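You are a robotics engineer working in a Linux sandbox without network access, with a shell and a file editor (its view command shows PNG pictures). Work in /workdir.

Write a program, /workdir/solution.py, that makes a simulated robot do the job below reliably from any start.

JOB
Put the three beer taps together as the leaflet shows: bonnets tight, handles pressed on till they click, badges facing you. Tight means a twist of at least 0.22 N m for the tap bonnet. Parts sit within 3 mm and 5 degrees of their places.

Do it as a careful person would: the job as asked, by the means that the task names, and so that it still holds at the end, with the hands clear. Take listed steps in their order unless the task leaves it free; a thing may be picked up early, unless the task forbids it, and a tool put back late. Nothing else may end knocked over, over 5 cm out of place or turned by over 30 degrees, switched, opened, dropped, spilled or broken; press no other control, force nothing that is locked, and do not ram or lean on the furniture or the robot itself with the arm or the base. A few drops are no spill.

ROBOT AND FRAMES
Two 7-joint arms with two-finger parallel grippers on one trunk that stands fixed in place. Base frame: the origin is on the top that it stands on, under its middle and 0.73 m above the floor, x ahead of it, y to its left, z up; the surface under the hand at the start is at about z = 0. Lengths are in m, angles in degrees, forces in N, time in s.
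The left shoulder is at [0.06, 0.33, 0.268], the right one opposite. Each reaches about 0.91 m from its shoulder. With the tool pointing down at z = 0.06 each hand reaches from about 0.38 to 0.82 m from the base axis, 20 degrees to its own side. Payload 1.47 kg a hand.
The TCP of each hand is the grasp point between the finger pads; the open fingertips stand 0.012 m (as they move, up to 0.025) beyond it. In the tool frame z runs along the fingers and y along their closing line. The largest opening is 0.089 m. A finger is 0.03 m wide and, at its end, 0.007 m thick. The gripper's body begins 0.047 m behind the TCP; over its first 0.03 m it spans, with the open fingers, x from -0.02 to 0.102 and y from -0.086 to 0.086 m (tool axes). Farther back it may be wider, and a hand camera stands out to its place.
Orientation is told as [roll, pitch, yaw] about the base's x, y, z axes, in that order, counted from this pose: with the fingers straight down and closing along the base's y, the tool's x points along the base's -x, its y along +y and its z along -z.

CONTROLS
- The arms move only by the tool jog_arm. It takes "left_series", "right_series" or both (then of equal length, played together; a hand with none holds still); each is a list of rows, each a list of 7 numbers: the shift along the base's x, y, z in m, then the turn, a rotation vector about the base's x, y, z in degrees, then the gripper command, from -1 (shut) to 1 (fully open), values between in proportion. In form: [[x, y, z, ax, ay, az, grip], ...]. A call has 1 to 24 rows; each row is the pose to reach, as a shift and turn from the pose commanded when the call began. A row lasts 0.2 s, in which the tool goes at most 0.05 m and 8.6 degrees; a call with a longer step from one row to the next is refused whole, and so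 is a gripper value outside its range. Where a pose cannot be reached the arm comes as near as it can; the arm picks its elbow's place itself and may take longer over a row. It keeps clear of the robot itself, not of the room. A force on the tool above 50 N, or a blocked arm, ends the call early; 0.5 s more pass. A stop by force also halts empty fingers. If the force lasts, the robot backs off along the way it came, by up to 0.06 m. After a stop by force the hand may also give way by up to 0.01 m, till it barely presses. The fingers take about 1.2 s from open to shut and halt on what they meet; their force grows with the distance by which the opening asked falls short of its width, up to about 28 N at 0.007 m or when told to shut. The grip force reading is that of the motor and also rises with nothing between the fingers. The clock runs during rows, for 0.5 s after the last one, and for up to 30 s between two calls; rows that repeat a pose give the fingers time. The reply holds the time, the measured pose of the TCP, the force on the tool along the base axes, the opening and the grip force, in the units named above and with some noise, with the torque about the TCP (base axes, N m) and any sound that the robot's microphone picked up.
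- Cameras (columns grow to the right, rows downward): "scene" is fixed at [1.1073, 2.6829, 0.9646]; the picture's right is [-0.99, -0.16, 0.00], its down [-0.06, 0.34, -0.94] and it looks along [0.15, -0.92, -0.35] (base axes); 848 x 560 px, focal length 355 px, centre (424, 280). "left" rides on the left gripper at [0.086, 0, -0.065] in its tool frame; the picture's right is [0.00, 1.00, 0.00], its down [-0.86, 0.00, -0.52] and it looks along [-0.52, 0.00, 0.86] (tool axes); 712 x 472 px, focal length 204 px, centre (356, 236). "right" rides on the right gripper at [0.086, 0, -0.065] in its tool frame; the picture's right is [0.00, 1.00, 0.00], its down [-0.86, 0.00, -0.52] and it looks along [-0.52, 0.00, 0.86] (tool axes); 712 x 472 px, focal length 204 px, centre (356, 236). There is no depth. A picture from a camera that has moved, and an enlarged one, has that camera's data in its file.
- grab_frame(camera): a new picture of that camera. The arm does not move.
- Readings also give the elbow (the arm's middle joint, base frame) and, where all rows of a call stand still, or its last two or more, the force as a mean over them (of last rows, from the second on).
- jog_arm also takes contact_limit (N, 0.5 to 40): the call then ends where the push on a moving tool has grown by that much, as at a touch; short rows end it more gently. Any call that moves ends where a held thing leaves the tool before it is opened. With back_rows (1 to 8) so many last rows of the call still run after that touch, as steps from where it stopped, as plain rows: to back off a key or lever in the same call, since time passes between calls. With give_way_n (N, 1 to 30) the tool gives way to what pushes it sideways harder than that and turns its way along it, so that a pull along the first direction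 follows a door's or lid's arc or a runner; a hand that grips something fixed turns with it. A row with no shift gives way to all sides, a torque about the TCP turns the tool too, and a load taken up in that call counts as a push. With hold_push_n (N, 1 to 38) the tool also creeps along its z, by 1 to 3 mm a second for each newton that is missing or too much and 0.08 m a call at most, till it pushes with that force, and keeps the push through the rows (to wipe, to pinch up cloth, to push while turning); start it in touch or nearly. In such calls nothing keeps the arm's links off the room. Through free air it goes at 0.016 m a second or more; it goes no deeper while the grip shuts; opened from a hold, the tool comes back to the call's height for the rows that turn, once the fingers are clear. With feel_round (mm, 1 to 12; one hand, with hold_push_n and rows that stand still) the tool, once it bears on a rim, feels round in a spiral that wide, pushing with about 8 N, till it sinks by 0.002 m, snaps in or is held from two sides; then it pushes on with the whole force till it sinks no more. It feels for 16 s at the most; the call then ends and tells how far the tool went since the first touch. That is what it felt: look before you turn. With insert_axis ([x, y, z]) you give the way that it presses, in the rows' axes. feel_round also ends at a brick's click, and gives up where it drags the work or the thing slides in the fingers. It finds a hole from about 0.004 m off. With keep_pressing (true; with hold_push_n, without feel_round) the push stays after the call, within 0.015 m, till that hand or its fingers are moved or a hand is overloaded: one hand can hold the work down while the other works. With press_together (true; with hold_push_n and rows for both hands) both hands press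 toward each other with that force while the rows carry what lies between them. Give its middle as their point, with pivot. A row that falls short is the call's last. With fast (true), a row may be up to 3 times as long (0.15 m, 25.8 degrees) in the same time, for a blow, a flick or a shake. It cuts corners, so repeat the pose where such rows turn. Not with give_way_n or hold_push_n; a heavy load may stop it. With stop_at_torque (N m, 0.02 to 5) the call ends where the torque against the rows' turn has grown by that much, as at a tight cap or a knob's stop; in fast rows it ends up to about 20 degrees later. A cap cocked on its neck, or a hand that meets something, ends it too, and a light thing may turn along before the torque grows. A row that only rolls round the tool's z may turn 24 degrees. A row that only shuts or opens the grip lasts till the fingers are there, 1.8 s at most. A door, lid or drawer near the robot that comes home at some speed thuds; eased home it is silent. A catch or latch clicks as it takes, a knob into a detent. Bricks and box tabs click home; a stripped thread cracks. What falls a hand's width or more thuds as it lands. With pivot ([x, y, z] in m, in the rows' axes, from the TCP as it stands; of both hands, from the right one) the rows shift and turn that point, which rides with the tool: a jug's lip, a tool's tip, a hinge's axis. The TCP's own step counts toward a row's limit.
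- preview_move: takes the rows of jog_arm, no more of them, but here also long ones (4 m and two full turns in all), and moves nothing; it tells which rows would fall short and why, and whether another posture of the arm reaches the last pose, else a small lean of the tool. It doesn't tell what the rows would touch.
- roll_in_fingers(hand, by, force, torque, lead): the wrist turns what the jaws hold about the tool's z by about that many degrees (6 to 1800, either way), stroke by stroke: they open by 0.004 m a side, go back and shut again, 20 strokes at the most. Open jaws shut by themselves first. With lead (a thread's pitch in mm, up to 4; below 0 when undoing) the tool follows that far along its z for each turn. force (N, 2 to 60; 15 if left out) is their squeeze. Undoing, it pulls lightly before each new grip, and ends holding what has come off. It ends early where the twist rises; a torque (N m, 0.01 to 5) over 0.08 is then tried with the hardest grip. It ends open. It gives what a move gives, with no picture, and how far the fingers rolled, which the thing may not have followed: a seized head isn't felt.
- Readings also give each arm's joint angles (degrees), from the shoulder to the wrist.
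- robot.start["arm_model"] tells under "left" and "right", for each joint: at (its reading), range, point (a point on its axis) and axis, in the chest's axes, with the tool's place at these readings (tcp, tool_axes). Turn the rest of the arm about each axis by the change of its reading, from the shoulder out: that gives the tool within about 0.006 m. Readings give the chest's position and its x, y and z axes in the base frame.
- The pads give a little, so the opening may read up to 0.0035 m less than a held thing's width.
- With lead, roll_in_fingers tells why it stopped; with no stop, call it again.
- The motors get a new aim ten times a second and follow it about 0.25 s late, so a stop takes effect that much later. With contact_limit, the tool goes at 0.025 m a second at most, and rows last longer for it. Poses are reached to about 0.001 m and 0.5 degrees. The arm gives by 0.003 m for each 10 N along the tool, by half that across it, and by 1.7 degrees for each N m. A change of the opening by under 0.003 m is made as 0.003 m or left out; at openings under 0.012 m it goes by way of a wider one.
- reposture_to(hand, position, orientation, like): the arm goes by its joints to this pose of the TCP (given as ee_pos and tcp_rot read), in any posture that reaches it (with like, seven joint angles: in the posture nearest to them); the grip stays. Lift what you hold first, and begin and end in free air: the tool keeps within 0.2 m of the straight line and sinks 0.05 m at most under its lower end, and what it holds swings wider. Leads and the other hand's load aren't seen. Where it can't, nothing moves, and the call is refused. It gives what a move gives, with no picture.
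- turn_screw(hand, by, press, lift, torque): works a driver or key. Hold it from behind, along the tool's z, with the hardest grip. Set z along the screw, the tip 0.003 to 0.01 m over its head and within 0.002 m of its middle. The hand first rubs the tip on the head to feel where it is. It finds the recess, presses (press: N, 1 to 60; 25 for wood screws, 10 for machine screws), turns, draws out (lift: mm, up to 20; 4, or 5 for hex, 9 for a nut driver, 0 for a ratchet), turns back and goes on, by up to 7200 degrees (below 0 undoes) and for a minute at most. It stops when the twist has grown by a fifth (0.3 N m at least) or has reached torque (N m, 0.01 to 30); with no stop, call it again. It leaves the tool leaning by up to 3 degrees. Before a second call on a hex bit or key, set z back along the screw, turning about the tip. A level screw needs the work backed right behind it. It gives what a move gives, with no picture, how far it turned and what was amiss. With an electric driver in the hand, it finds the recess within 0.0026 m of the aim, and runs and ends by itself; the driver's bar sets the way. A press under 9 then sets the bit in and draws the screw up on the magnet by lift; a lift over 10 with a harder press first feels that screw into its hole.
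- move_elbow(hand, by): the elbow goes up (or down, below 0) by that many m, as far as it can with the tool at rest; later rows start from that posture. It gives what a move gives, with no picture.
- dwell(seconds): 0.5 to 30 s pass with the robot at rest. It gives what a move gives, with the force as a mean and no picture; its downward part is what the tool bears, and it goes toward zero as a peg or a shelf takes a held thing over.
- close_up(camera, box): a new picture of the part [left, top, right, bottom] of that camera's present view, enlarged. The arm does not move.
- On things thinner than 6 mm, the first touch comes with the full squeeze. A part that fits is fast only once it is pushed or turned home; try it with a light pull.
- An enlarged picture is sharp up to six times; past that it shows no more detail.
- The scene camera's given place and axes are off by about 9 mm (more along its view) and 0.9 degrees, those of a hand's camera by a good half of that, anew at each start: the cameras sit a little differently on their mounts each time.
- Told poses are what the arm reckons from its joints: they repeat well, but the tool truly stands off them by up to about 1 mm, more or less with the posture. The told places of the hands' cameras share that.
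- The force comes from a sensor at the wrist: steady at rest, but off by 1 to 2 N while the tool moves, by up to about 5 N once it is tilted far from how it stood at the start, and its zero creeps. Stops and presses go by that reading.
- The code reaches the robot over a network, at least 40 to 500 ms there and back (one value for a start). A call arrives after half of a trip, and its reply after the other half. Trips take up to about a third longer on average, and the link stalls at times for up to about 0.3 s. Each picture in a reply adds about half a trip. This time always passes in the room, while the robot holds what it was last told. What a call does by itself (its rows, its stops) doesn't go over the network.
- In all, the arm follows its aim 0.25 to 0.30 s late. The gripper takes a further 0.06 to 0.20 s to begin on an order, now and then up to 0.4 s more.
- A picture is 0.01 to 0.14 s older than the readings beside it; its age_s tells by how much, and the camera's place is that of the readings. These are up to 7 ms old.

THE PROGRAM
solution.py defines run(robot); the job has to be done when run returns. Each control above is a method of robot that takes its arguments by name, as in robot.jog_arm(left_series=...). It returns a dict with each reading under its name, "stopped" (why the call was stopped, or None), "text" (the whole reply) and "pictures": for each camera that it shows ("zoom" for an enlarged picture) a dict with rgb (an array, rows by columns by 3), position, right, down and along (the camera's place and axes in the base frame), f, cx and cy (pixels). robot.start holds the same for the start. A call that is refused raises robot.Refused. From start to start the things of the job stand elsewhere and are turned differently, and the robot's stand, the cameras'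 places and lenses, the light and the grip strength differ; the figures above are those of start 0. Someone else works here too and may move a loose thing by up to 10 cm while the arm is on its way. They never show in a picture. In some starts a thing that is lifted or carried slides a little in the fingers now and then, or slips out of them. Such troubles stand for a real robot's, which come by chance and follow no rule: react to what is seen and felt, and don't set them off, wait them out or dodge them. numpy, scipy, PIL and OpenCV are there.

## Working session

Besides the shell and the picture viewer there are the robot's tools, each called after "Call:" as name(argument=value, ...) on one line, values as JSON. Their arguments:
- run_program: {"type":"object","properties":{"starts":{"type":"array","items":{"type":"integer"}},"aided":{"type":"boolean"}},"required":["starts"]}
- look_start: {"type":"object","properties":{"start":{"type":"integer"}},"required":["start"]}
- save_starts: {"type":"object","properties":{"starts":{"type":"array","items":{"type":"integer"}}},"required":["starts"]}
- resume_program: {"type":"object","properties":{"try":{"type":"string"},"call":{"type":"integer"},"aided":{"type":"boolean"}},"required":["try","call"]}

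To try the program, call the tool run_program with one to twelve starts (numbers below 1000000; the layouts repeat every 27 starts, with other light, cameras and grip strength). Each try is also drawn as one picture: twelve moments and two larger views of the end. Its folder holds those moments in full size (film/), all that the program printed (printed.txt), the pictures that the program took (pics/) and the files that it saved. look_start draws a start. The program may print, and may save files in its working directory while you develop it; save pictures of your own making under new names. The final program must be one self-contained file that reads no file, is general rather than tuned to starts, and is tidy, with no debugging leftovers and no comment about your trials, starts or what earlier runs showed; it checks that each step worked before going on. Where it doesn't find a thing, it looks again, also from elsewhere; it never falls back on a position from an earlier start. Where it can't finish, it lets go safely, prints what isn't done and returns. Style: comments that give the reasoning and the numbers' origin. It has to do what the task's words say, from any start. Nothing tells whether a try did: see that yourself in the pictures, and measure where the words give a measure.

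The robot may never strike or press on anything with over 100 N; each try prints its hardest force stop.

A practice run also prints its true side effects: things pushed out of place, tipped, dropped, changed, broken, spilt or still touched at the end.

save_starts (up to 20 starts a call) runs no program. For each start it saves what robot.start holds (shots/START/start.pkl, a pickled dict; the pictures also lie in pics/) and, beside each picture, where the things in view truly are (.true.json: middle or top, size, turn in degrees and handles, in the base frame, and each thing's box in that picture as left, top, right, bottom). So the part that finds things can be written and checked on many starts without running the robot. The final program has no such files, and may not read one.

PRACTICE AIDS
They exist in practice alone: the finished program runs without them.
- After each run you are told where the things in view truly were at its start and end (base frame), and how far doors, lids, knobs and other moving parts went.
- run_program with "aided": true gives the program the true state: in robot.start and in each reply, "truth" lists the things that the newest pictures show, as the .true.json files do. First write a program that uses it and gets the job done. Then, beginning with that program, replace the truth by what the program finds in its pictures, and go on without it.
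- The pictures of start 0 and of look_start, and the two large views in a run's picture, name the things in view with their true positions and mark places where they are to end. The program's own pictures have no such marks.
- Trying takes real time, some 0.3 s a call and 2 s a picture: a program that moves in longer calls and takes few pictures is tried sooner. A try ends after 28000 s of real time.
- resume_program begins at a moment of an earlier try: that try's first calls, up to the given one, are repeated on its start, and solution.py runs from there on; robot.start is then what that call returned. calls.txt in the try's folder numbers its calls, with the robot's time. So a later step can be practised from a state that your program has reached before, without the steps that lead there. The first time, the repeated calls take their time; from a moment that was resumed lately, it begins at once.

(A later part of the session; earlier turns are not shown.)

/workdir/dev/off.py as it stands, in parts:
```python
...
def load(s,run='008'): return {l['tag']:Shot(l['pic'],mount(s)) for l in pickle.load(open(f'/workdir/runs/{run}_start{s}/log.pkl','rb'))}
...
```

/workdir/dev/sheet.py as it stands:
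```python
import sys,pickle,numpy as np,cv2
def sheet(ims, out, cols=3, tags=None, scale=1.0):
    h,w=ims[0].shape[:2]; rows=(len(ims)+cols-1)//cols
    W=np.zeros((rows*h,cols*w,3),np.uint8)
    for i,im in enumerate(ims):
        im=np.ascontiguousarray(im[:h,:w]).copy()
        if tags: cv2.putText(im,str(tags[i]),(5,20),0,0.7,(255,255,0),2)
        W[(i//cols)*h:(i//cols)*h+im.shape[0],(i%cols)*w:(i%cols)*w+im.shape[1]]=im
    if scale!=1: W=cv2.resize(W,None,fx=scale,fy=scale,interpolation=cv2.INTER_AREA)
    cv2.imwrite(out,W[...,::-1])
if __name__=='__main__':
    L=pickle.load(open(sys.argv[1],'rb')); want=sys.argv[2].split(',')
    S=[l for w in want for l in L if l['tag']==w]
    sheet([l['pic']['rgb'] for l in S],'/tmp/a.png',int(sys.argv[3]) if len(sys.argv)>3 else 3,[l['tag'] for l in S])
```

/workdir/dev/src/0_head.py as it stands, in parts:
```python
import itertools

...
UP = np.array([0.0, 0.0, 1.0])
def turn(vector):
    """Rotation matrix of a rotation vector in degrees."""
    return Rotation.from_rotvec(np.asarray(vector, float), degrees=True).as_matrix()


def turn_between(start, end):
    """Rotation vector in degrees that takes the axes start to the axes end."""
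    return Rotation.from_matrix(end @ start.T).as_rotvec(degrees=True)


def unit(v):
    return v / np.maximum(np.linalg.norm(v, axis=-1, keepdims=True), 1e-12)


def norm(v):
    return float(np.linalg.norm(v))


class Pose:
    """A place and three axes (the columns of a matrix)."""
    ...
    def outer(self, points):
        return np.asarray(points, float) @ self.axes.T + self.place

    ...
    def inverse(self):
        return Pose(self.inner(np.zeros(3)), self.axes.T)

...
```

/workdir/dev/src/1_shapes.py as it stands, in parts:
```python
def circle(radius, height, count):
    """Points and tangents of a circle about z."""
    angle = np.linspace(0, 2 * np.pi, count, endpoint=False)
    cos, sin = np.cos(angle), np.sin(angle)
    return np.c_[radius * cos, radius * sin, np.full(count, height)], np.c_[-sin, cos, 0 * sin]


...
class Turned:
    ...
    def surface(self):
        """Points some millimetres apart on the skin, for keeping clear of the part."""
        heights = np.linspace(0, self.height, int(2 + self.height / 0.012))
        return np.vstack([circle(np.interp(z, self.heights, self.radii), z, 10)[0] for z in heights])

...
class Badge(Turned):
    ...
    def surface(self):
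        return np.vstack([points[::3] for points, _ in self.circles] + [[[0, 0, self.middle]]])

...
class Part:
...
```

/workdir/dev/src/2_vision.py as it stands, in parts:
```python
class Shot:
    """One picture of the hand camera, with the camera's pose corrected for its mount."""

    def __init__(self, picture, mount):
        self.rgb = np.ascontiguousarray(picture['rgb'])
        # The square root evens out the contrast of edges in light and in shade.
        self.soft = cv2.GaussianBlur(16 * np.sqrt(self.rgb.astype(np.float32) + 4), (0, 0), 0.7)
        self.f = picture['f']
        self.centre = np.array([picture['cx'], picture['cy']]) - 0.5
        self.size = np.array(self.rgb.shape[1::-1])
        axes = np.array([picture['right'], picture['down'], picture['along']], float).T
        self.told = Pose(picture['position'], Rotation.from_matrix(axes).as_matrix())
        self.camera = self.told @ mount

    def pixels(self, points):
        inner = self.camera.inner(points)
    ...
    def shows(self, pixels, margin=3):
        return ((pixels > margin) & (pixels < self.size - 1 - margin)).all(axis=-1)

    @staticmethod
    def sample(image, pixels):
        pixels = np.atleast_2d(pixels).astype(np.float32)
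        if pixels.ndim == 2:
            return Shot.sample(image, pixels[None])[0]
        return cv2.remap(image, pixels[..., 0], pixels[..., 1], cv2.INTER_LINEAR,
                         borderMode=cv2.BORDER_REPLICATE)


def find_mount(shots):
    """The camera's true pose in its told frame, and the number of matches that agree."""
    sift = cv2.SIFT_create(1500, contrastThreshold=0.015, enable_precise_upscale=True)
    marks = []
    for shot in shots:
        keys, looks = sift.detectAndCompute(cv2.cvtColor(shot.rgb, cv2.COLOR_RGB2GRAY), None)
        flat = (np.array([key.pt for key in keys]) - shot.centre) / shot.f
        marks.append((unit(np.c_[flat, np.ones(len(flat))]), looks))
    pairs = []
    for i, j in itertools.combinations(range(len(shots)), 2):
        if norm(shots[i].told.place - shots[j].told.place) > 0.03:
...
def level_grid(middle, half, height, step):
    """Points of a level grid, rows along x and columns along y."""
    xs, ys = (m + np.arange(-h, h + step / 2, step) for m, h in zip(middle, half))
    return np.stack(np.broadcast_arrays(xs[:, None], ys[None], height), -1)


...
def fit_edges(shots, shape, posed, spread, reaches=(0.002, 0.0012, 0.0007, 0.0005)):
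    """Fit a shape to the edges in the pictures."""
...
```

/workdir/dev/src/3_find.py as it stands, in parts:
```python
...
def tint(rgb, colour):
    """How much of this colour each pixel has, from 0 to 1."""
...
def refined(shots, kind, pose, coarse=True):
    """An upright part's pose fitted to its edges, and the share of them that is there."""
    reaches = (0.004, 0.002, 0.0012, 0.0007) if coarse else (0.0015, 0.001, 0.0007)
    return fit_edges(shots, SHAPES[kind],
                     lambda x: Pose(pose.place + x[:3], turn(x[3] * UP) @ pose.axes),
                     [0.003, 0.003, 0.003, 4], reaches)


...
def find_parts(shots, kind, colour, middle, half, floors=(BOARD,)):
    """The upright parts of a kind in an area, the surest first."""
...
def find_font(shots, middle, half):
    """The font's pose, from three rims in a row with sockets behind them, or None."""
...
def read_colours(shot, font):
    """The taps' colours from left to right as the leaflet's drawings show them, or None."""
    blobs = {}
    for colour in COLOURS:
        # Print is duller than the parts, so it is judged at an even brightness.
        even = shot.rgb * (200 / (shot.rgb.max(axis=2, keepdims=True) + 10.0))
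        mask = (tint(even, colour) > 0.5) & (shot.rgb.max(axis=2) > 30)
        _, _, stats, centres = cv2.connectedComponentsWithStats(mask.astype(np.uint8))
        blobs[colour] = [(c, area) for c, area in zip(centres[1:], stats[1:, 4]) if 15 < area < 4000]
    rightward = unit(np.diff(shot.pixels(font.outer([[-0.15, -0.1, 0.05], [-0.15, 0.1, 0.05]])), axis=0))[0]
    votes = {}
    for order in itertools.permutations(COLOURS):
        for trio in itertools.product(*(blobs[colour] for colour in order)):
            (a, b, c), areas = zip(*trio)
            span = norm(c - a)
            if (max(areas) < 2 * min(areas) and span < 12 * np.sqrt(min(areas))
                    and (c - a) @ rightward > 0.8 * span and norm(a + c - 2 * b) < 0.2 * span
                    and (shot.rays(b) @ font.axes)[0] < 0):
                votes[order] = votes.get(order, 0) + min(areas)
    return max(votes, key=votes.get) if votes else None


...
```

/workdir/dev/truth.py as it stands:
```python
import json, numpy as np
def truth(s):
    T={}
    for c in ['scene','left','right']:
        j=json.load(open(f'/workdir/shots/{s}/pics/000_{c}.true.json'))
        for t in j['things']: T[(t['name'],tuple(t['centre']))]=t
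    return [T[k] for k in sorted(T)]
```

View /tmp/a.png

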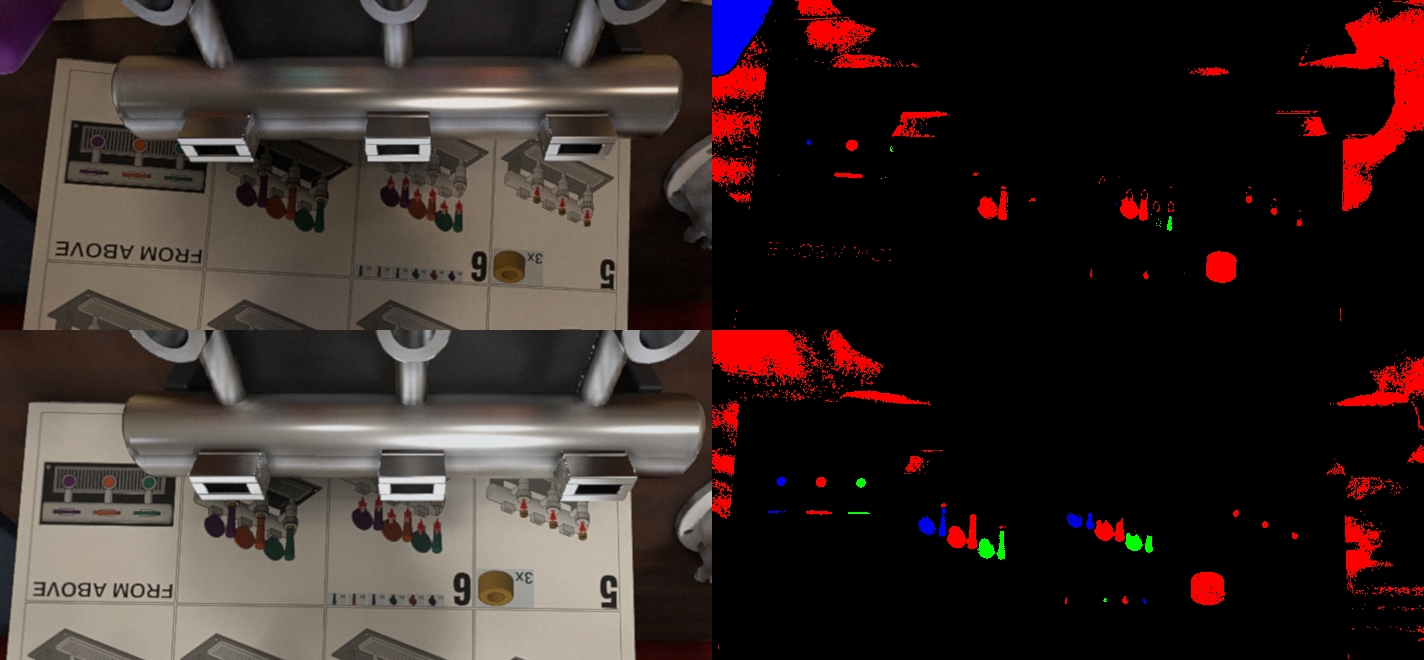

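```bash
cd /workdir/dev; python3 - <<'E'
s=open('src/3_find.py').read()
s=s.replace('''    blobs = {}
    for colour in COLOURS:
        # Print is duller than the parts, so it is judged at an even brightness.
        even = shot.rgb * (200 / (shot.rgb.max(axis=2, keepdims=True) + 10.0))
        mask = (tint(even, colour) > 0.5) & (shot.rgb.max(axis=2) > 30)
''','''    # The leaflet lies in shade, so ink is judged against the paper and at an even brightness.
    soft = cv2.GaussianBlur(shot.rgb.astype(np.float32), (0, 0), 0.8)
    height, width = soft.shape[:2]
    ink = soft / np.percentile(soft[height // 3:, width // 4:-width // 4], 70, axis=(0, 1))
    light = ink.max(axis=2)
    even = 200 * ink / (light[..., None] + 0.05)
    blobs = {}
    for colour in COLOURS:
        mask = (tint(even, colour) > 0.5) & (light > 0.12)
''')
open('src/3_find.py','w').write(s)
s=open('src/2_vision.py').read()
s=s.replace('''    def __init__(self, picture, mount):
        self.rgb''','''    def __init__(self, picture, mount, fingers=()):
        self.rgb''')
s=s.replace('''        self.camera = self.told @ mount

''','''        self.fingers = fingers
        self.correct(mount)

    def correct(self, mount):
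        self.camera = self.told @ mount
        self.hidden = np.zeros(self.rgb.shape[:2], np.uint8)
        for corners in self.fingers:
            outline = np.clip(self.pixels(corners), -2e4, 2e4).astype(np.int32)
            cv2.fillConvexPoly(self.hidden, cv2.convexHull(outline), 1)

''')
s=s.replace('''        return ((pixels > margin) & (pixels < self.size - 1 - margin)).all(axis=-1)
''','''        inside = ((pixels > margin) & (pixels < self.size - 1 - margin)).all(axis=-1)
        return inside & (self.sample(self.hidden, pixels) == 0)
''')
s=s.replace("cv2.SIFT_create(1500,","cv2.SIFT_create(3000,")
s=s.replace('''    def sample(image, pixels):
        pixels = np.atleast_2d(pixels).astype(np.float32)
''','''    def sample(image, pixels):
        pixels = np.atleast_2d(pixels).astype(np.float32)
''')
open('src/2_vision.py','w').write(s)
E
cat > src/4_hand.py <<'E'

SHOULDER = np.array([0.06, 0.33, 0.268])
FULL_OPENING = 0.0889
FINGERS_DOWN = np.diag([-1.0, 1.0, -1.0])
ELBOW_LIMIT = -0.095


class Trouble(Exception):
    """A step did not work; it may be tried again."""


class Stance(Pose):
    """A pose of the tool: turned by yaw, with the wrist leant to the camera's side by lean."""

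    def __init__(self, place, yaw, lean=0.0):
        super().__init__(place, turn(yaw * UP) @ turn([0, -lean, 0]) @ FINGERS_DOWN)
        self.yaw, self.lean = float(yaw), float(lean)

    def shifted(self, shift):
        return Stance(self.place + shift, self.yaw, self.lean)

    def path_to(self, goal, step, degrees):
        swing = np.hypot(goal.yaw - self.yaw, goal.lean - self.lean)
        count = int(np.ceil(max(norm(goal.place - self.place) / step, swing / degrees, 1e-6)))
        start, end = ([*s.place, s.yaw, s.lean] for s in (self, goal))
        return [Stance(v[:3], *v[3:]) for v in np.linspace(start, end, count + 1)[1:]]


def outward(place):
    """The yaw at which the camera is on the side away from the shoulder."""
    return float(np.degrees(np.arctan2(place[1] - SHOULDER[1], place[0] - SHOULDER[0]))) - 180


def comfortable(stance):
    """Whether the arm holds this stance with its elbow off the wall and its wrist in range."""
    flange = stance.place - 0.247 * stance.axes[:, 2] - SHOULDER
    out = flange * [1, 1, 0]
    wrist = flange - 0.076 * unit(out - stance.axes[:, 2] * (out @ stance.axes[:, 2]))
    level, reach = np.hypot(wrist[0], wrist[1]), norm(wrist)
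    if not (0.13 < reach < 0.62 and norm(out) > 0.17):
        return False
    upper, lower = 0.298, 0.351
    rise = np.arctan2(wrist[2], level) + np.arccos((upper**2 + reach**2 - lower**2) / (2 * upper * reach))
    elbow_x = SHOULDER[0] + upper * np.cos(rise) * wrist[0] / level
    return elbow_x > ELBOW_LIMIT and abs(stance.yaw - outward(flange + SHOULDER)) < 150


def fingertip(opening):
    """How far the fingertips stand beyond the TCP: they swing on links 0.055 m long."""
    return np.sqrt(0.055**2 - (opening / 2 - 0.009) ** 2) - 0.03


def hand_boxes(opening):
    """Boxes (low corner, high corner) round the hand in the tool frame; the fingers first."""
    tip, half = fingertip(opening), opening / 2
    finger = [((-0.015, half, tip - 0.012), (0.015, half + 0.008, tip)),
              ((-0.015, half, tip - 0.047), (0.015, half + 0.014, tip - 0.012)),
              ((-0.012, half, tip - 0.058), (0.012, half + 0.025, tip - 0.04))]
    other = [((a[0], -b[1], a[2]), (b[0], -a[1], b[2])) for a, b in finger]
    links = 0.056 + 0.35 * opening
    return np.array(finger + other + [
        ((-0.012, -links, -0.08), (0.012, links, max(tip - 0.07, -0.047) - 0.003)),
        ((-0.02, -0.052, -0.077), (0.02, 0.052, -0.047)),
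        ((-0.055, -0.055, -0.25), (0.045, 0.055, -0.077)),
        ((0.04, -0.018, -0.12), (0.11, 0.018, -0.056))])


def corners(box):
    return np.array(list(itertools.product(*zip(*box))))


def gap(points, boxes):
    """The least distance of any of the points from any of the boxes."""
    boxes = np.asarray(boxes, float)
    outside = np.maximum(boxes[:, None, 0] - points, points - boxes[:, None, 1])
    return float(np.sqrt((np.maximum(outside, 0) ** 2).sum(axis=2).min(initial=1.0)))


class Hand:
    """The left arm with its gripper and camera."""

    def __init__(self, robot):
        self.robot = robot
        self.mount = Pose(np.zeros(3))
        self.take(robot.start)
        self.opening = self.width
        roll, pitch, yaw = robot.start['left_tcp_rot']
        self.stance = Stance(self.pose.place, yaw - 360 * (yaw > 45))
        self.aim = self.pose
        first = Shot(robot.start['pictures']['left'], self.mount)
        self.camera = self.pose.inverse() @ first.told
        self.f, self.size = first.f, first.size

    def take(self, reply):
        self.reply = reply
        axes = Rotation.from_euler('xyz', reply['left_tcp_rot'], degrees=True).as_matrix()
        self.pose = Pose(reply['left_ee_pos'], axes @ FINGERS_DOWN)
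        self.force = np.array(reply.get('left_mean force') or reply['left_force'])
        self.width = reply['left_width']

    def jog(self, stances, **options):
        """Go through these stances; returns why the move was stopped, or None."""
        grip = float(np.clip(2 * self.opening / FULL_OPENING - 1, -1, 1))
        rows = [[*map(float, s.place - self.aim.place), *map(float, turn_between(self.aim.axes, s.axes)),
                 grip] for s in stances]
        self.take(self.robot.jog_arm(left_series=rows, **options))
        stopped = self.reply['stopped']
        if stopped or 'hold_push_n' in options:
            swing = turn_between(self.stance.axes, self.pose.axes)
            start = min([self.stance] + stances, key=lambda s: norm(turn_between(s.axes, self.pose.axes)))
            yaw = start.yaw + turn_between(start.axes, self.pose.axes)[2]
            self.stance = Stance(self.pose.place, yaw, start.lean)
            self.aim = self.pose
        else:
            self.aim = self.stance = stances[-1]
        return stopped

    def move(self, goal, step=0.035, **options):
        """Go straight to a stance; returns why the move was stopped, or None."""
        path = self.stance.path_to(goal, step, 7.5)
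        for k in range(0, len(path), 20):
            rows = path[k:k + 20]
            stopped = self.jog(rows + rows[-1:], **options)
            if stopped:
                return stopped
        return None

    def go(self, goal, step=0.035):
        """Go straight to a stance through free air."""
        stopped = self.move(goal, step)
        if stopped or norm(self.pose.place - goal.place) > 0.008:
            self.aim = self.pose
            raise Trouble(f'the arm did not get to its goal ({stopped})')
        miss = turn_between(self.aim.axes, self.pose.axes)
        self.aim = Pose(self.aim.place + 0.5 * (self.pose.place - self.aim.place),
                        turn(0.5 * miss) @ self.aim.axes)

    def settle(self, goal):
        """Go to a stance, to within 0.3 mm sideways."""
        for _ in range(4):
            self.go(goal)
            if norm((self.pose.place - goal.place) * [1, 1, 0.4]) < 0.0003:
                return

    def grip(self, opening):
        self.opening = opening
        self.jog([self.stance] * 2)

    def look(self, at=None, zoom=1.0):
        """A picture, enlarged round a point if one is given."""
        if at is None:
            picture = self.robot.grab_frame(camera='left')['pictures']['left']
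        else:
            inner = (self.pose @ self.camera @ self.mount).inner(at)
            half = self.size / 2 / zoom
            middle = np.clip(self.size / 2 + self.f * inner[:2] / inner[2], half, self.size - half)
            box = [int(round(v)) for v in (*(middle - half), *(middle + half))]
            picture = self.robot.close_up(camera='left', box=box)['pictures']['zoom']
        fingers = [self.pose.outer(corners(box)) for box in hand_boxes(self.width)[:6]]
        return Shot(picture, self.mount, fingers)

E
cat > /tmp/t11.py <<'E'
exec(open('/workdir/dev/off.py').read())
for s in (0,1,3,8,13,18):
    print(read_colours(load(s)['ftz0'],Pose([.26,.64,0])))
from exp import elbow_x
for z in (.035,.088,.125,.2):
  for r in (.111,.13,.15,.169,.19,.226):
    print(z,r,[(l,round(float(elbow_x([.06+r,.33,z],Stance([0,0,0],-180,l).axes)),3),int(comfortable(Stance([.06+r,.33,z],-180,l)))) for l in (0,5,10,15,20,25,30)])
E
python3 /tmp/t11.py
```

```text
('teal', 'orange', 'purple')
None
('teal', 'orange', 'purple')
('teal', 'orange', 'purple')
('teal', 'orange', 'purple')
('teal', 'orange', 'purple')
0.035 0.111 [(0, -0.216, 0), (5, -0.233, 0), (10, -0.172, 0), (15, -0.117, 0), (20, -0.07, 0), (25, -0.028, 1), (30, 0.01, 1)]
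0.035 0.13 [(0, -0.237, 0), (5, -0.176, 0), (10, -0.122, 0), (15, -0.077, 0), (20, -0.037, 1), (25, -0.001, 1), (30, 0.032, 1)]
0.035 0.15 [(0, -0.172, 0), (5, -0.12, 0), (10, -0.078, 0), (15, -0.041, 1), (20, -0.008, 1), (25, 0.024, 1), (30, 0.054, 1)]
0.035 0.169 [(0, -0.115, 0), (5, -0.077, 0), (10, -0.044, 1), (15, -0.013, 1), (20, 0.017, 1), (25, 0.045, 1), (30, 0.073, 1)]
0.035 0.19 [(0, -0.067, 0), (5, -0.039, 1), (10, -0.012, 1), (15, 0.015, 1), (20, 0.041, 1), (25, 0.067, 1), (30, 0.092, 1)]
0.035 0.226 [(0, -0.007, 1), (5, 0.012, 1), (10, 0.033, 1), (15, 0.055, 1), (20, 0.077, 1), (25, 0.099, 1), (30, 0.122, 1)]
0.088 0.111 [(0, -0.231, 0), (5, -0.234, 0), (10, -0.208, 0), (15, -0.173, 0), (20, -0.135, 0), (25, -0.097, 0), (30, -0.059, 1)]
0.088 0.13 [(0, -0.236, 0), (5, -0.212, 0), (10, -0.178, 0), (15, -0.141, 0), (20, -0.104, 0), (25, -0.068, 1), (30, -0.033, 1)]
0.088 0.15 [(0, -0.214, 0), (5, -0.18, 0), (10, -0.144, 0), (15, -0.108, 0), (20, -0.074, 1), (25, -0.04, 1), (30, -0.008, 1)]
0.088 0.169 [(0, -0.181, 0), (5, -0.147, 0), (10, -0.112, 0), (15, -0.079, 1), (20, -0.047, 1), (25, -0.015, 1), (30, 0.015, 1)]
0.088 0.19 [(0, -0.143, 0), (5, -0.111, 0), (10, -0.08, 1), (15, -0.049, 1), (20, -0.019, 1), (25, 0.01, 1), (30, 0.038, 1)]
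0.088 0.226 [(0, -0.083, 1), (5, -0.056, 1), (10, -0.029, 1), (15, -0.003, 1), (20, 0.023, 1), (25, 0.049, 1), (30, 0.074, 1)]
0.125 0.111 [(0, -0.238, 0), (5, -0.231, 0), (10, -0.212, 0), (15, -0.186, 0), (20, -0.155, 0), (25, -0.123, 0), (30, -0.09, 1)]
0.125 0.13 [(0, -0.233, 0), (5, -0.215, 0), (10, -0.19, 0), (15, -0.16, 0), (20, -0.129, 0), (25, -0.096, 0), (30, -0.064, 1)]
0.125 0.15 [(0, -0.217, 0), (5, -0.192, 0), (10, -0.163, 0), (15, -0.132, 0), (20, -0.101, 0), (25, -0.07, 1), (30, -0.039, 1)]
0.125 0.169 [(0, -0.195, 0), (5, -0.166, 0), (10, -0.136, 0), (15, -0.106, 0), (20, -0.076, 1), (25, -0.045, 1), (30, -0.015, 1)]
0.125 0.19 [(0, -0.165, 0), (5, -0.136, 0), (10, -0.107, 0), (15, -0.078, 1), (20, -0.048, 1), (25, -0.02, 1), (30, 0.009, 1)]
0.125 0.226 [(0, -0.113, 0), (5, -0.086, 1), (10, -0.059, 1), (15, -0.032, 1), (20, -0.005, 1), (25, 0.021, 1), (30, 0.047, 1)]
0.2 0.111 [(0, -0.233, 0), (5, -0.222, 0), (10, -0.207, 0), (15, -0.189, 0), (20, -0.167, 0), (25, -0.143, 0), (30, -0.118, 0)]
0.2 0.13 [(0, -0.225, 0), (5, -0.21, 0), (10, -0.192, 0), (15, -0.171, 0), (20, -0.147, 0), (25, -0.123, 0), (30, -0.097, 0)]
0.2 0.15 [(0, -0.212, 0), (5, -0.194, 0), (10, -0.173, 0), (15, -0.15, 0), (20, -0.126, 0), (25, -0.1, 0), (30, -0.074, 1)]
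0.2 0.169 [(0, -0.197, 0), (5, -0.176, 0), (10, -0.154, 0), (15, -0.129, 0), (20, -0.104, 0), (25, -0.078, 1), (30, -0.052, 1)]
0.2 0.19 [(0, -0.177, 0), (5, -0.155, 0), (10, -0.131, 0), (15, -0.106, 0), (20, -0.081, 1), (25, -0.055, 1), (30, -0.029, 1)]
0.2 0.226 [(0, -0.139, 0), (5, -0.115, 0), (10, -0.09, 1), (15, -0.066, 1), (20, -0.04, 1), (25, -0.015, 1), (30, 0.01, 1)]
```

```bash
cd /workdir/dev; python3 - <<'E'
s=open('src/4_hand.py').read()
s=s.replace("            swing = turn_between(self.stance.axes, self.pose.axes)\n","")
s=s.replace("np.array(reply.get('left_mean force') or reply['left_force'])","np.array(reply['left_force'])")
s=s.replace("        roll, pitch, yaw = robot.start['left_tcp_rot']\n","        yaw = robot.start['left_tcp_rot'][2]\n")
s=s.replace('''    def grip(self, opening):
''','''    def reaches(self, stances):
        rows = [[*map(float, s.place - self.aim.place), *map(float, turn_between(self.aim.axes, s.axes)), 0.0]
                for s in stances]
        return 'fall short' not in self.robot.preview_move(left_series=rows)['text']

    def grip(self, opening):
''')
open('src/4_hand.py','w').write(s)
E
cat > src/5_space.py <<'E'

def font_surface(font):
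    """Points on the font and on the leaflet that leans back behind it."""
    points = []
    for y in (-PITCH, 0, PITCH):
        points += [circle(0.014, z, 10)[0] + [0, y, 0] for z in np.linspace(0.04, RIM, 6)]
        points.append(level_grid((-SOCKET_BACK, y), (0.008, 0.016), SOCKET_TOP, 0.008))
        points.append(level_grid((-0.035, y), (0.02, 0.008), 0.095, 0.008))
    points += [level_grid((-SOCKET_BACK, 0), (0.018, 0.126), z, 0.012) for z in (0.05, 0.075, 0.102)]
    points.append(level_grid((-0.025, 0), (0.07, 0.13), 0.016, 0.014))
    points += [level_grid((-0.1 - 0.7 * z, 0.04), (0, 0.26), z, 0.02) for z in np.arange(0, 0.28, 0.015)]
    return font.outer(np.vstack([p.reshape(-1, 3) for p in points]))


class Space:
    """What stands on the counter, and the ways of the hand round it."""

    MARGIN = 0.012

    def __init__(self, hand):
        self.hand = hand
        self.fixed = np.zeros((0, 3))
        self.loose, self.mounted = [], []
        self.held = None

    def obstacles(self, but=None):
        return np.vstack([self.fixed] + [p.surface() for p in self.loose + self.mounted if p is not but])

    def clearance(self, stance, points, opening, held=None):
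        """How near the hand, with what it holds, comes to the points or to the counter."""
        boxes = hand_boxes(opening)
        near = stance.inner(points[np.linalg.norm(points - stance.place, axis=1) < 0.2])
        ends = np.vstack([corners(boxes[k]) for k in (0, 3, -2, -1)])
        clear = min(gap(near, boxes), stance.outer(ends)[:, 2].min() + 0.003)
        if held:
            box = SHAPES[held.kind].box()
            clear = min(clear, gap(held.pose.inner(near), [box]),
                        (stance @ held.pose).outer(corners(box))[:, 2].min())
        return clear

    def free(self, stance, points, margin=MARGIN):
        return comfortable(stance) and self.clearance(stance, points, self.hand.width, self.held) >= margin

    def travel(self, goal):
        """Take the hand to a stance by the shortest of some ways that keep clear."""
        points, start = self.obstacles(), self.hand.stance

        def open_way(a, b, margin):
            return all(self.free(s, points, margin) for s in a.path_to(b, 0.012, 6))

        def exits(end):
            # An end that is close to things may be left in any way that comes no closer.
            margin = min(self.MARGIN, 0.8 * self.clearance(end, points, self.hand.width, self.held))
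            found = [end]
            for rise in (0, 0.03, 0.06, 0.1, 0.15, 0.2):
                for out, swing in [(0, 0)] + list(itertools.product((0.06, 0.12), (-40, 0, 40))):
                    away = turn((outward(end.place) + swing) * UP) @ [-out, 0, 0]
                    found.append(end.shifted(away + rise * UP))
            return found[1:], functools.cache(lambda s: s is end or open_way(end, s, margin))

        (firsts, may_leave), (lasts, may_arrive) = exits(start), exits(goal)
        ways = [(start, a, b, goal) for a in [start] + firsts[1:] for b in [goal] + lasts[1:]]
        ways.sort(key=lambda w: sum(norm(p.place - q.place) for p, q in zip(w, w[1:])))
        for _, first, last, _ in ways:
            if may_leave(first) and may_arrive(last) and open_way(first, last, self.MARGIN):
                for stance in dict.fromkeys((first, last, goal)):
                    if stance is not start:
                        self.hand.go(stance)
                return
        raise Trouble('no clear way was found')

    def viewpoint(self, target, yaw, lean=0, distance=0.19, side=0.0):
        """A free stance whose camera sees the target just above the fingertips."""
        points = self.obstacles()
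        for further, more in itertools.product((0, 0.03, 0.06, 0.1, 0.15), range(0, 41 - int(lean), 5)):
            sight = self.hand.camera.place + (distance + further) * np.array([-0.39, 0, 0.92]) + [0, side, 0]
            axes = Stance(target, yaw, lean + more).axes
            stance = Stance(target - axes @ sight, yaw, lean + more)
            if self.free(stance, points, self.MARGIN + 0.003):
                return stance
        raise Trouble('no place to look from was found')

    def stereo(self, target, extent, yaw, lean=0, distance=0.19):
        """Two enlarged pictures of what lies within extent of a point, 0.07 m apart."""
        left = self.hand.pose.place - target
        side = -np.copysign(0.07, left @ Stance(target, yaw).axes[:, 1])
        shots = []
        for offset in (side, 0):
            self.travel(self.viewpoint(target, yaw, lean, distance, offset))
            shots.append(self.close_up(target, extent))
        return shots

    def close_up(self, target, extent):
        away = norm((self.hand.pose @ self.hand.camera).place - target)
        return self.hand.look(target, np.clip(self.hand.size[1] / 2 * away / (self.hand.f * extent), 1.2, 6))

E
cat > src/6_job.py <<'E'

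Fit = collections.namedtuple('Fit', 'width opening grip_height seat')
FITS = {
    'piston': Fit(0.0087, 0.03, 0.043, -0.03),
    'seal': Fit(0.0213, 0.036, 0.0, 0.0),
    'bonnet': Fit(0.035, 0.05, 0.0, -0.009),
    'collar': Fit(0.02, 0.034, 0.0, 0.012),
    'handle': Fit(0.0244, 0.042, 0.043, 0.024),
    'badge': Fit(0.008, 0.024, 0.06, -0.006),
}
STEM_TOP = 0.047
WORK_AREA = (0.3, 0.62), (0.19, 0.46)


class Tap:
    def __init__(self, name, rim, socket):
        self.name, self.rim, self.socket = name, rim, socket
        self.stem = rim + STEM_TOP * UP
        self.colour = None
        self.done = []


class Job:
    def __init__(self, robot):
        self.hand = Hand(robot)
        self.space = Space(self.hand)
        self.taps = []
        self.font = self.front_yaw = self.zero = None

    # ---- looking ----

    def calibrate(self, shots):
        self.hand.mount, agreeing = find_mount(shots)
        print('mount', agreeing, self.hand.mount.place * 1000, turn_between(np.eye(3), self.hand.mount.axes))  #dbg
        for shot in shots:
            shot.correct(self.hand.mount)

    def survey(self):
        hand, space = self.hand, self.space
        wide = []
        rounds = ([(0.33, 0.72, 0.33, -10, 0), (0.3, 0.55, 0.3, -90, 0), (0.3, 0.4, 0.27, -170, 12),
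                   (0.27, 0.64, 0.3, -180, -10), (0.27, 0.88, 0.27, -180, 0), (0.3, 0.8, 0.3, -240, 0)],
                  [(0.4, 0.8, 0.3, -180, 0), (0.4, 0.6, 0.3, -180, 15), (0.4, 0.35, 0.3, -180, 0)])
        for stances in rounds:
            for x, y, z, yaw, lean in stances:
                hand.go(Stance([x, y, z], yaw, lean), 0.045)
                wide.append(hand.look())
            self.calibrate(wide)
            self.font = font = find_font(wide, *WORK_AREA)
            if font:
                break
        else:
            raise Trouble('the font was not found')
        space.fixed = font_surface(font)
        self.front_yaw = front = np.degrees(np.arctan2(font.axes[1, 0], font.axes[0, 0])) - 180
        middle = font.outer([-0.035, 0, RIM])
        near = {}
        for name, x, y, z, yaw, lean in (('back', -0.03, 0.05, 0.2, -60, 0), ('rims', -0.02, 0.06, 0.2, 0, 0),
                                         ('rims', -0.02, -0.06, 0.2, 0, 0), ('rims', 0.08, 0, 0.2, 0, 20),
                                         ('sockets', -0.03, -0.05, 0.22, 90, 0), ('sockets', -0.1, 0, 0.23, 90, 0)):
            space.travel(Stance(font.outer([x, y, z]), front + yaw, lean))
            near.setdefault(name, []).append(space.close_up(middle, 0.11))
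            if name == 'rims':
                wide.append(hand.look())
        self.calibrate(wide + sum(near.values(), []))
        for name, y in (('left', -PITCH), ('middle', 0), ('right', PITCH)):
            rim, rim_support = refined(near['rims'], 'rim', Pose(font.outer([0, y, RIM])))
            socket, support = refined(near['sockets'] + near['rims'], 'socket',
                                      Pose(rim.place + font.axes @ [-SOCKET_BACK, 0, SOCKET_TOP - RIM], font.axes), False)
            print('tap', rim.place * 1000, '%.2f' % rim_support, socket.place * 1000, '%.2f' % support)  #dbg
            self.taps.append(Tap(name, rim.place, Pose(socket.place, font.axes)))
        self.take_stock(wide, *WORK_AREA)
        for x, y, lean in ((-0.07, 0.06, 15), (-0.08, 0.13, 10), (-0.04, 0, 25)):
            space.travel(Stance(font.outer([x, y, 0.24]), front, lean))
            colours = read_colours(space.close_up(font.outer([-0.17, y + 0.02, 0.07]), 0.1), font)
            print('colours', colours)  #dbg
            if colours:
                for tap, colour in zip(self.taps, colours):
                    tap.colour = colour
                return

    def take_stock(self, shots, middle, half, floors=(BOARD,)):
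        """Replace what was known of the loose parts in an area by what the pictures show."""
        def within(part):
            return (abs(part.pose.place[:2] - middle) < half).all()

        kept = [part for part in self.space.loose if not within(part)]
        for kind in FITS:
            for colour in COLOURS if kind in ('handle', 'badge') else (None,):
                kept += [p for p in find_parts(shots, kind, colour, middle, half, floors) if within(p)]
        self.space.loose = kept
        print('stock', [(p.kind, p.colour, *map(int, p.pose.place * 1000)) for p in kept])  #dbg

    def scan(self, middle):
        target = np.r_[middle[:2], 0.03]
        shots = []
        for swing, side in ((40, 0.06), (0, 0), (-40, -0.06)):
            self.space.travel(self.space.viewpoint(target, outward(target) + swing, 0, 0.26, side))
            shots.append(self.space.close_up(target, 0.19))
        self.take_stock(shots, target[:2], (0.13, 0.13), (0, BOARD))

    def locate(self, kind, colour):
        """Find a loose part of this kind and measure it from close by."""
        space = self.space
        shape = SHAPES[kind]
        areas = [(0.28, y) for y in (0.33, 0.87, 0.6)] + [(0.4, y) for y in (0.75, 0.5, 0.25, 0.95)]
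        while True:
            known = [p for p in space.loose if (p.kind, p.colour) == (kind, colour)]
            if known:
                part = max(known, key=lambda p: norm(p.pose.place[:2] - SHOULDER[:2]))
                grasp = self.grasps(part)[0]
                shots = space.stereo(part.pose.outer(shape.height / 2 * UP),
                                     max(0.4 * shape.height, shape.radius) + 0.022, grasp.yaw, grasp.lean)
                pose, support = refined(shots, kind, part.pose)
                print('located', kind, colour, pose.place * 1000, 'moved', (pose.place - part.pose.place) * 1000, '%.2f' % support)  #dbg
                if support > LEAST_SUPPORT and norm(pose.place - part.pose.place) < 0.008:
                    part.pose = pose
                    return part
                areas.insert(0, part.pose.place)
                if len(areas) > 9:
                    space.loose.remove(part)
            if not areas:
                raise Trouble(f'no {kind} was found')
            self.scan(areas.pop(0))

    # ---- picking ----

    def grasps(self, part):
        """The stances that take a part with room to spare, the best first."""
        fit, foot = FITS[part.kind], part.pose.place
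        points = self.space.obstacles(but=part)
        if part.kind == 'badge':
            yaws = [np.degrees(np.arctan2(part.pose.axes[1, 0], part.pose.axes[0, 0])) - 90]
        else:
            yaws = outward(foot) + np.arange(-90, 91, 15)
        rated = []
        for yaw, lean in itertools.product(yaws, range(-10, 41, 5)):
            axes, slope = Stance(foot, yaw, lean).axes, np.radians(abs(lean))
            # A leaning fingertip takes the part nearer its lower corner, which stays off the board.
            along = 0.0075 * np.clip(lean / 15, -1, 1)
            height = max(fit.grip_height, 0.0022 + (0.015 - abs(along)) * np.sin(slope))
            grasp = Stance(foot + height * UP - axes @ [along, 0, fingertip(fit.width)], yaw, lean)
            way = [grasp.shifted(-d * axes[:, 2]) for d in (0, 0.02, 0.04)] + [grasp.shifted(0.03 * UP)]
            if all(map(comfortable, way)):
                clear = min(self.space.clearance(s, points, fit.opening) for s in way)
                rated.append((abs(lean) / 10 + abs(yaw - outward(foot) + 20) / 60 - min(clear, 0.012) * 500
                              + 100 * (clear < 0.002), grasp))
        rated = [grasp for cost, grasp in sorted(rated, key=lambda r: r[0]) if cost < 50]
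        if not rated:
            raise Trouble(f'the {part.kind} cannot be reached')
        return rated

    def pick(self, kind, colour):
        hand, space, fit = self.hand, self.space, FITS[kind]
        hand.grip(fit.opening)
        part = self.locate(kind, colour)
        grasp = next((g for g in self.grasps(part)[:8] if hand.reaches([g.shifted(-0.04 * g.axes[:, 2]), g])), None)
        if grasp is None:
            raise Trouble(f'the {kind} cannot be reached')
        above = grasp.shifted(-(SHAPES[kind].height - fit.grip_height + 0.018) * grasp.axes[:, 2])
        space.travel(above)
        if hand.move(grasp.shifted(0.002 * UP), contact_limit=4):
            print('touch', hand.pose.place - grasp.place, hand.reply['stopped'])  #dbg
            hand.go(above)
            raise Trouble(f'the fingers met something above the {kind}')
        hand.settle(grasp)
        before = hand.pose
        hand.grip(0 if kind != 'seal' else 0.016)
        print('grip', kind, 'yaw %.0f lean %.0f' % (grasp.yaw, grasp.lean), (before.place - grasp.place) * 1000, hand.width, hand.reply['left_grip_force'], hand.force, 'elbow', hand.reply['left_elbow'], hand.reply['left_joint angles'])  #dbg
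        if abs(hand.width - fit.width) > 0.003:
            hand.grip(fit.opening)
            hand.go(above)
            raise Trouble(f'the fingers did not close on the {kind}')
        held = before.inverse() @ part.pose
        held.place[1] = 0
        space.loose.remove(part)
        space.held = Part(kind, colour, held)
        hand.go(grasp.shifted(0.03 * UP), 0.006)

    # ---- placing ----

    def measure_hold(self):
        """Look at the part in the fingers, which may have slid."""
        hand, held = self.hand, self.space.held
        shape, tool = SHAPES[held.kind], hand.pose
        shot = self.space.close_up((tool @ held.pose).outer(0.4 * shape.height * UP),
                                   max(0.45 * shape.height, shape.radius) + 0.012)
        pivot = held.pose.outer(max(FITS[held.kind].grip_height + 0.015, 0) * UP if FITS[held.kind].grip_height else shape.height / 2 * UP)

        def posed(x):
            swing = turn([0, x[3], 0])
            return tool @ Pose(pivot + swing @ (held.pose.place - pivot) + x[:3], swing @ held.pose.axes)

        pose, support = fit_edges([shot], shape, posed, [0.001, 0.0005, 0.002, 2], (0.003, 0.0015, 0.001, 0.0007))
        seen = tool.inverse() @ pose
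        print('held', held.kind, 'shift', (seen.place - held.pose.place) * 1000, turn_between(held.pose.axes, seen.axes), '%.2f' % support, hand.width)  #dbg
        DEV(self, 'held', held)  #dbg

    def placing(self, foot):
        """The stance that stands the held part upright with its foot at this place."""
        held = self.space.held
        axis = held.pose.axes[:, 2]
        lean = np.degrees(np.arctan2(-axis[0], -axis[2]))
        yaw = self.front_yaw
        if held.kind == 'badge':
            yaw += 90 * np.sign(held.pose.axes[1, 0])
        return Stance(foot - Stance(foot, yaw, lean).axes @ held.pose.place, yaw, lean)

    def press(self, lowest, most, home=None):
        """Push straight down till the TCP is this low, the force is reached or the part is home."""
        hand = self.hand
        line, clicked = hand.pose.place, False
        for _ in range(40):
            push, height = hand.force - self.zero, hand.pose.place[2]
            if push[2] > most or height < lowest or clicked:
                break
            step = min(0.003, 0.00045 * (most - push[2]) + 0.0005)
            side = (0.6 * (line - hand.pose.place) + 0.0002 * push) * [1, 1, 0]
            stopped = hand.jog([hand.stance.shifted(side - step * UP)])
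            clicked = 'heard' in hand.reply['text']
            print('   press', (hand.pose.place - line) * 1000, hand.force - self.zero, clicked, stopped)  #dbg
            if stopped or home and height < home and height - hand.pose.place[2] < 0.3 * step:
                break
        return clicked

    def ease_off(self):
        """Take the spring out of the arm, so that it does not jump when the fingers open."""
        hand = self.hand
        hand.jog([Stance(hand.pose.place, hand.stance.yaw, hand.stance.lean)] * 2)

    def place(self, tap):
        hand, space = self.hand, self.space
        kind = space.held.kind
        mouth = {'piston': tap.rim, 'badge': tap.socket.place}.get(kind, tap.stem)
        seat = np.r_[mouth[:2], tap.rim[2] + max(FITS[kind].seat, 0 if kind == 'bonnet' else -1)]
        for attempt in range(3):
            space.travel(self.placing(mouth + 0.016 * UP))
            self.measure_hold()
            hand.settle(self.placing(mouth + 0.004 * UP))
            self.zero = hand.force
            home = self.placing(seat)
            stopped = hand.move(home, contact_limit=3.5)
            depth = mouth[2] - (hand.pose @ space.held.pose).place[2]
            print('down', kind, 'depth %.1f of %.1f' % (depth * 1000, (mouth[2] - seat[2]) * 1000), hand.force - self.zero, stopped and stopped[:60])  #dbg
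            if depth < 0.003:
                hand.jog([hand.stance], hold_push_n=8, feel_round=5, insert_axis=[0, 0, -1])
                depth = mouth[2] - (hand.pose @ space.held.pose).place[2]
                print('FELT', 'depth %.1f' % (depth * 1000), (hand.pose.place - home.place) * 1000, hand.reply['text'].split('chest axes')[1][50:], hand.reply['stopped'])  #dbg
            if depth >= 0.003:
                break
            hand.move(hand.stance.shifted(0.016 * UP))
        else:
            raise Trouble(f'the {kind} did not go on')
        level = home.place[2]
        if kind == 'piston':
            self.press(level - 0.003, 38, home=level + 0.002)
        elif kind == 'handle':
            print('clicked', self.press(level - 0.005, 40))  #dbg
        elif kind == 'bonnet':
            self.press(level - 0.003, 5)
        else:
            self.press(level - 0.002, 20, home=level + 0.0015)
        print('seated at', (hand.pose.place - home.place) * 1000)  #dbg
        self.ease_off()
        hand.grip(FITS[kind].opening)
        part = Part(kind, space.held.colour, Pose([*mouth[:2], tap.rim[2] + FITS[kind].seat], self.font.axes))
        space.held = None
        if kind == 'bonnet':
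            self.screw(tap)
        space.mounted.append(part)
        top = max(tap.stem[2], part.pose.place[2] + SHAPES[kind].height)
        hand.go(hand.stance.shifted((top + 0.045 - hand.pose.place[2]) * UP), 0.015)
        return part

    def screw(self, tap):
        hand = self.hand
        start = Stance(tap.rim + 0.022 * UP, outward(tap.rim) + 80)
        turned, snug = 0, False
        for _ in range(14):
            hand.go(start)
            self.zero, rest = hand.force, hand.reply['left_moment'][2]
            hand.grip(0)
            if snug:
                twists = []
                while len(twists) < 14 and max(twists, default=0) < 0.33:
                    hand.jog([Stance(start.place, hand.stance.yaw - 2.5)])
                    twists.append(hand.reply['left_moment'][2] - rest)
                print('twists', np.array(twists))  #dbg
                if max(twists) >= 0.28:
                    hand.grip(FITS['bonnet'].opening)
                    return
                snug = False
            else:
                if turned < 300:
                    self.press(start.place[2] - 0.006, 5)
                else:
                    hand.jog([start.shifted(-0.0012 * UP)])
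                rows = hand.stance.path_to(Stance(hand.stance.place, start.yaw - 170), 1, 23 if turned < 800 else 9)
                snug = bool(hand.jog(rows, stop_at_torque=0.18))
            turned += start.yaw - hand.stance.yaw
            print('   stroke %.0f' % turned, hand.pose.place * 1000, hand.force - self.zero, hand.reply['left_moment'], hand.width, hand.reply['stopped'], 'heard' in hand.reply['text'])  #dbg
            self.ease_off()
            hand.grip(FITS['bonnet'].opening)
        raise Trouble('the bonnet did not get tight')

    def check(self, tap, part):
        shape, kind = SHAPES[part.kind], part.kind
        top = part.pose.outer(shape.height * UP)
        if kind in ('handle', 'badge'):
            shots = self.space.stereo(top - 0.03 * UP, 0.055, self.hand.stance.yaw, 0, 0.18)
        else:
            shots = self.space.stereo(tap.stem - 0.02 * UP, 0.04, self.front_yaw, 0, 0.17)
            stem, support = refined(shots, 'stem', Pose(tap.stem))
            print('stem', (stem.place - tap.rim) * 1000, '%.2f' % support)  #dbg
            if support > 0.4:
                tap.stem = stem.place
        if kind != 'piston':
            pose, support = refined(shots, kind, part.pose)
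            print('check', kind, (pose.place - part.pose.place) * 1000, '%.2f' % support)  #dbg

    def mount(self, kind, tap):
        colour = tap.colour if kind in ('handle', 'badge') else None
        for _ in range(3):
            try:
                print('=====', kind, tap.name, self.hand.reply['time'])  #dbg
                if not self.space.held:
                    self.pick(kind, colour)
                self.check(tap, self.place(tap))
                tap.done.append(kind)
                return
            except Trouble as trouble:
                print('TROUBLE', kind, tap.name, trouble, self.hand.reply['text'].split('chest axes')[1][50:], self.hand.width)  #dbg
                DEV(self, 'trouble', None)  #dbg
                if self.space.held and self.hand.width < FITS[kind].width - 0.003:
                    self.space.held = None
                    raise


def run(robot):
    job = Job(robot)
    try:
        job.survey()
        for kind in FITS:
            for tap in job.taps:
                job.mount(kind, tap)
    except Trouble as trouble:
        print('Stopped:', trouble)
E
sed -i 's/^import itertools/import collections\nimport functools\nimport itertools/' src/0_head.py
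cat > devtail.py <<'E'

# ---------------- development harness (not part of the final program) ----------------
import pickle, time as _time, traceback
np.set_printoptions(precision=2, suppress=True, linewidth=250)
_LOG = []
def _things():
    for e in _LOG[::-1]:
        tr = e[2].get('truth')
        if tr: return tr['things'] if isinstance(tr, dict) else tr
    return []
def DEV(job, what, held):
    _LOG.append(('dev', dict(what=what, held=held and (held.kind, held.colour, held.pose.place, held.pose.axes), mount=(job.hand.mount.place, job.hand.mount.axes)), {}))
    if what == 'held':
        c = (job.hand.pose @ held.pose).outer(SHAPES[held.kind].height / 2 * UP)
        for t in _things():
            if held.kind in t['name'] and norm(t['centre'] - c) < 0.03:
                print('     truth-minus-belief', (t['centre'] - c) * 1000, 'tilt', t['tilt'])
    if what == 'trouble':
        job.hand.look(); job.hand.robot.grab_frame(camera='scene')
class _Spy:
    def __init__(s, r): s._r = r; s.start = r.start; s.Refused = r.Refused
    def __getattr__(s, name):
        def call(**kw):
            rep = getattr(s._r, name)(**kw)
            _LOG.append((name, kw, {k: v for k, v in rep.items() if k != 'pictures'}))
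            if name == 'jog_arm':
                if 'heard' in rep['text']: print('   HEARD', [l for l in rep['text'].split('\n') if 'heard' in l])
                if rep['left_elbow'][0] < -0.11: print('   ELBOW', rep['left_elbow'], rep['left_ee_pos'])
                if rep['left_elbow'][0] < -0.16: raise RuntimeError('elbow')
            return rep
        return call
_run = run
def run(robot):
    t = _time.time()
    try: _run(_Spy(robot))
    except Exception: traceback.print_exc(file=__import__('sys').stdout)
    finally:
        pickle.dump(_LOG, open('log.pkl', 'wb'))
        print('real time %.0f' % (_time.time() - t)); print('.' * 1500)
E
cat > build.py <<'E'
import sys,glob
src=''.join(open(f).read() for f in sorted(glob.glob('/workdir/dev/src/*.py')))
if 'final' in sys.argv:
    src=''.join(l for l in src.splitlines(True) if not l.rstrip().endswith('#dbg'))
else:
    src+=open('/workdir/dev/devtail.py').read()
    for a in sys.argv[1:]: src+=open(a).read()
compile(src,'solution.py','exec'); open('/workdir/solution.py','w').write(src); print(len(src.splitlines()),'lines')
E
python3 build.py; cat > /tmp/t12.py <<'E'
exec(open('/workdir/dev/off.py').read())
# dry run of the planner with a fake hand and true places
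class Fake:
    def __init__(s): s.stance=s.pose=Stance([.3,.8,.3],-240); s.width=.03; s.camera=Pose([.0862,0,-.0653]); s.n=0
    def go(s,g,step=0): s.stance=s.pose=g; s.n+=1
for st in (0,3,8,12,17):
    V=None
    job=Job.__new__(Job); job.hand=h=Fake(); job.space=sp=Space(h); job.font=font=Pose([.26,.64,0]); sp.fixed=font_surface(font); job.front_yaw=-180
    for t in truth(st):
        k=[k for k in FITS if k in t['name']]
        if k: sp.loose.append(Part(k[0],None,Pose([*t['centre'][:2],.008],turn((t['yaw']-90)*UP))))
    t0=time.time(); out=[]
    for kind in FITS:
        for i,p in enumerate(sorted([p for p in sp.loose if p.kind==kind],key=lambda p:-norm(p.pose.place[:2]-SHOULDER[:2]))):
            h.width=FITS[kind].opening; g=job.grasps(p)[0]; h.n=0
            v=sp.viewpoint(p.pose.outer(SHAPES[kind].height/2*UP),g.yaw,g.lean,.19,.07); sp.travel(v); v=sp.viewpoint(p.pose.outer(SHAPES[kind].height/2*UP),g.yaw,g.lean); sp.travel(v)
            sp.travel(g.shifted(-(SHAPES[kind].height - FITS[kind].grip_height + 0.018) * g.axes[:, 2]))
            cl=sp.clearance(g,sp.obstacles(but=p),h.width)
            sp.loose.remove(p); sp.held=Part(kind,None,g.inverse()@p.pose); h.width=FITS[kind].width; h.go(g.shifted(.03*UP))
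            m=np.array([.19 if kind=='badge' else .26,.55+.09*i,{'piston':.106,'badge':.117}.get(kind,.153)])
            sp.travel(job.placing(m+.016*UP)); sp.held=None; sp.mounted.append(Part(kind,None,Pose([*m[:2],.106+FITS[kind].seat]))); h.go(h.stance.shifted(.06*UP))
            out.append('%s %.0f/%.0f/%.0f c%.0f n%d'%(kind[:3],g.yaw,g.lean,v.lean,cl*1000,h.n))
    print(st,out,'%.1f'%(time.time()-t0))
E
python3 /tmp/t12.py
```

```text
1163 lines
0 ['pis -173/15/15 c17 n7', 'pis -189/20/20 c15 n8', 'pis -210/20/20 c52 n8', 'sea -183/0/5 c12 n8', 'sea -196/0/10 c14 n7', 'sea -211/5/10 c14 n7', 'bon -244/0/0 c14 n7', 'bon -212/0/0 c15 n7', 'col -142/0/0 c13 n7', 'col -159/0/0 c12 n8', 'col -161/0/0 c12 n7', 'han -121/0/0 c19 n8', 'han -123/0/0 c55 n7', 'bad -96/0/0 c48 n7', 'bad -96/0/0 c47 n9', 'bad -96/0/0 c55 n9'] 6.1Traceback (most recent call last):
  File "/tmp/t12.py", line 16, in <module>
    v=sp.viewpoint(p.pose.outer(SHAPES[kind].height/2*UP),g.yaw,g.lean,.19,.07); sp.travel(v); v=sp.viewpoint(p.pose.outer(SHAPES[kind].height/2*UP),g.yaw,g.lean); sp.travel(v)
  File "/workdir/dev/src/5_space.py", line 81, in viewpoint
    raise Trouble('no place to look from was found')
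Trouble: no place to look from was found
```

```bash
cd /workdir/dev; wc -l src/*; grep -c "class Part" src/1_shapes.py; grep -c "def find_parts" src/3_find.py; python3 - <<'E'
exec(open('/workdir/dev/off.py').read())
for t in truth(3):
    if 'piston' in t['name']: print(t['centre'])
cam=np.array([.0862,0,-.0653])
for yaw in (-150,-175,-200,-230):
  for side in (0,.07,-.07):
    r=[]
    for lean in range(0,56,5):
        sight=cam+.19*np.array([-.39,0,.92])+[0,side,0]; ax=Stance([0,0,0],yaw,lean).axes; s=Stance([.175,.343,.047]-ax@sight,yaw,lean); r.append(int(comfortable(s)))
    print(yaw,side,r)
E
```

```text
   55 src/0_head.py
  148 src/1_shapes.py
  159 src/2_vision.py
  154 src/3_find.py
  165 src/4_hand.py
   96 src/5_space.py
  347 src/6_job.py
 1124 total
1
1
[0.175, 0.343, 0.047]
[0.204, 0.295, 0.047]
[0.232, 0.248, 0.047]
-150 0 [0, 0, 0, 0, 0, 1, 1, 1, 1, 1, 1, 1]
-150 0.07 [0, 0, 0, 0, 0, 1, 1, 1, 1, 1, 1, 1]
-150 -0.07 [0, 0, 0, 0, 0, 1, 1, 1, 1, 1, 1, 1]
-175 0 [0, 0, 0, 0, 0, 1, 1, 1, 1, 1, 1, 1]
-175 0.07 [0, 0, 0, 0, 0, 1, 1, 1, 1, 1, 1, 1]
-175 -0.07 [0, 0, 0, 0, 0, 1, 1, 1, 1, 1, 1, 1]
-200 0 [0, 0, 0, 0, 0, 1, 1, 1, 1, 1, 1, 1]
-200 0.07 [0, 0, 0, 0, 0, 1, 1, 1, 1, 1, 1, 1]
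-200 -0.07 [0, 0, 0, 0, 0, 1, 1, 1, 1, 1, 1, 1]
-230 0 [0, 0, 0, 0, 0, 0, 1, 1, 1, 1, 1, 1]
-230 0.07 [0, 0, 0, 0, 0, 1, 1, 1, 1, 1, 1, 1]
-230 -0.07 [0, 0, 0, 0, 0, 1, 1, 1, 1, 1, 1, 1]
```

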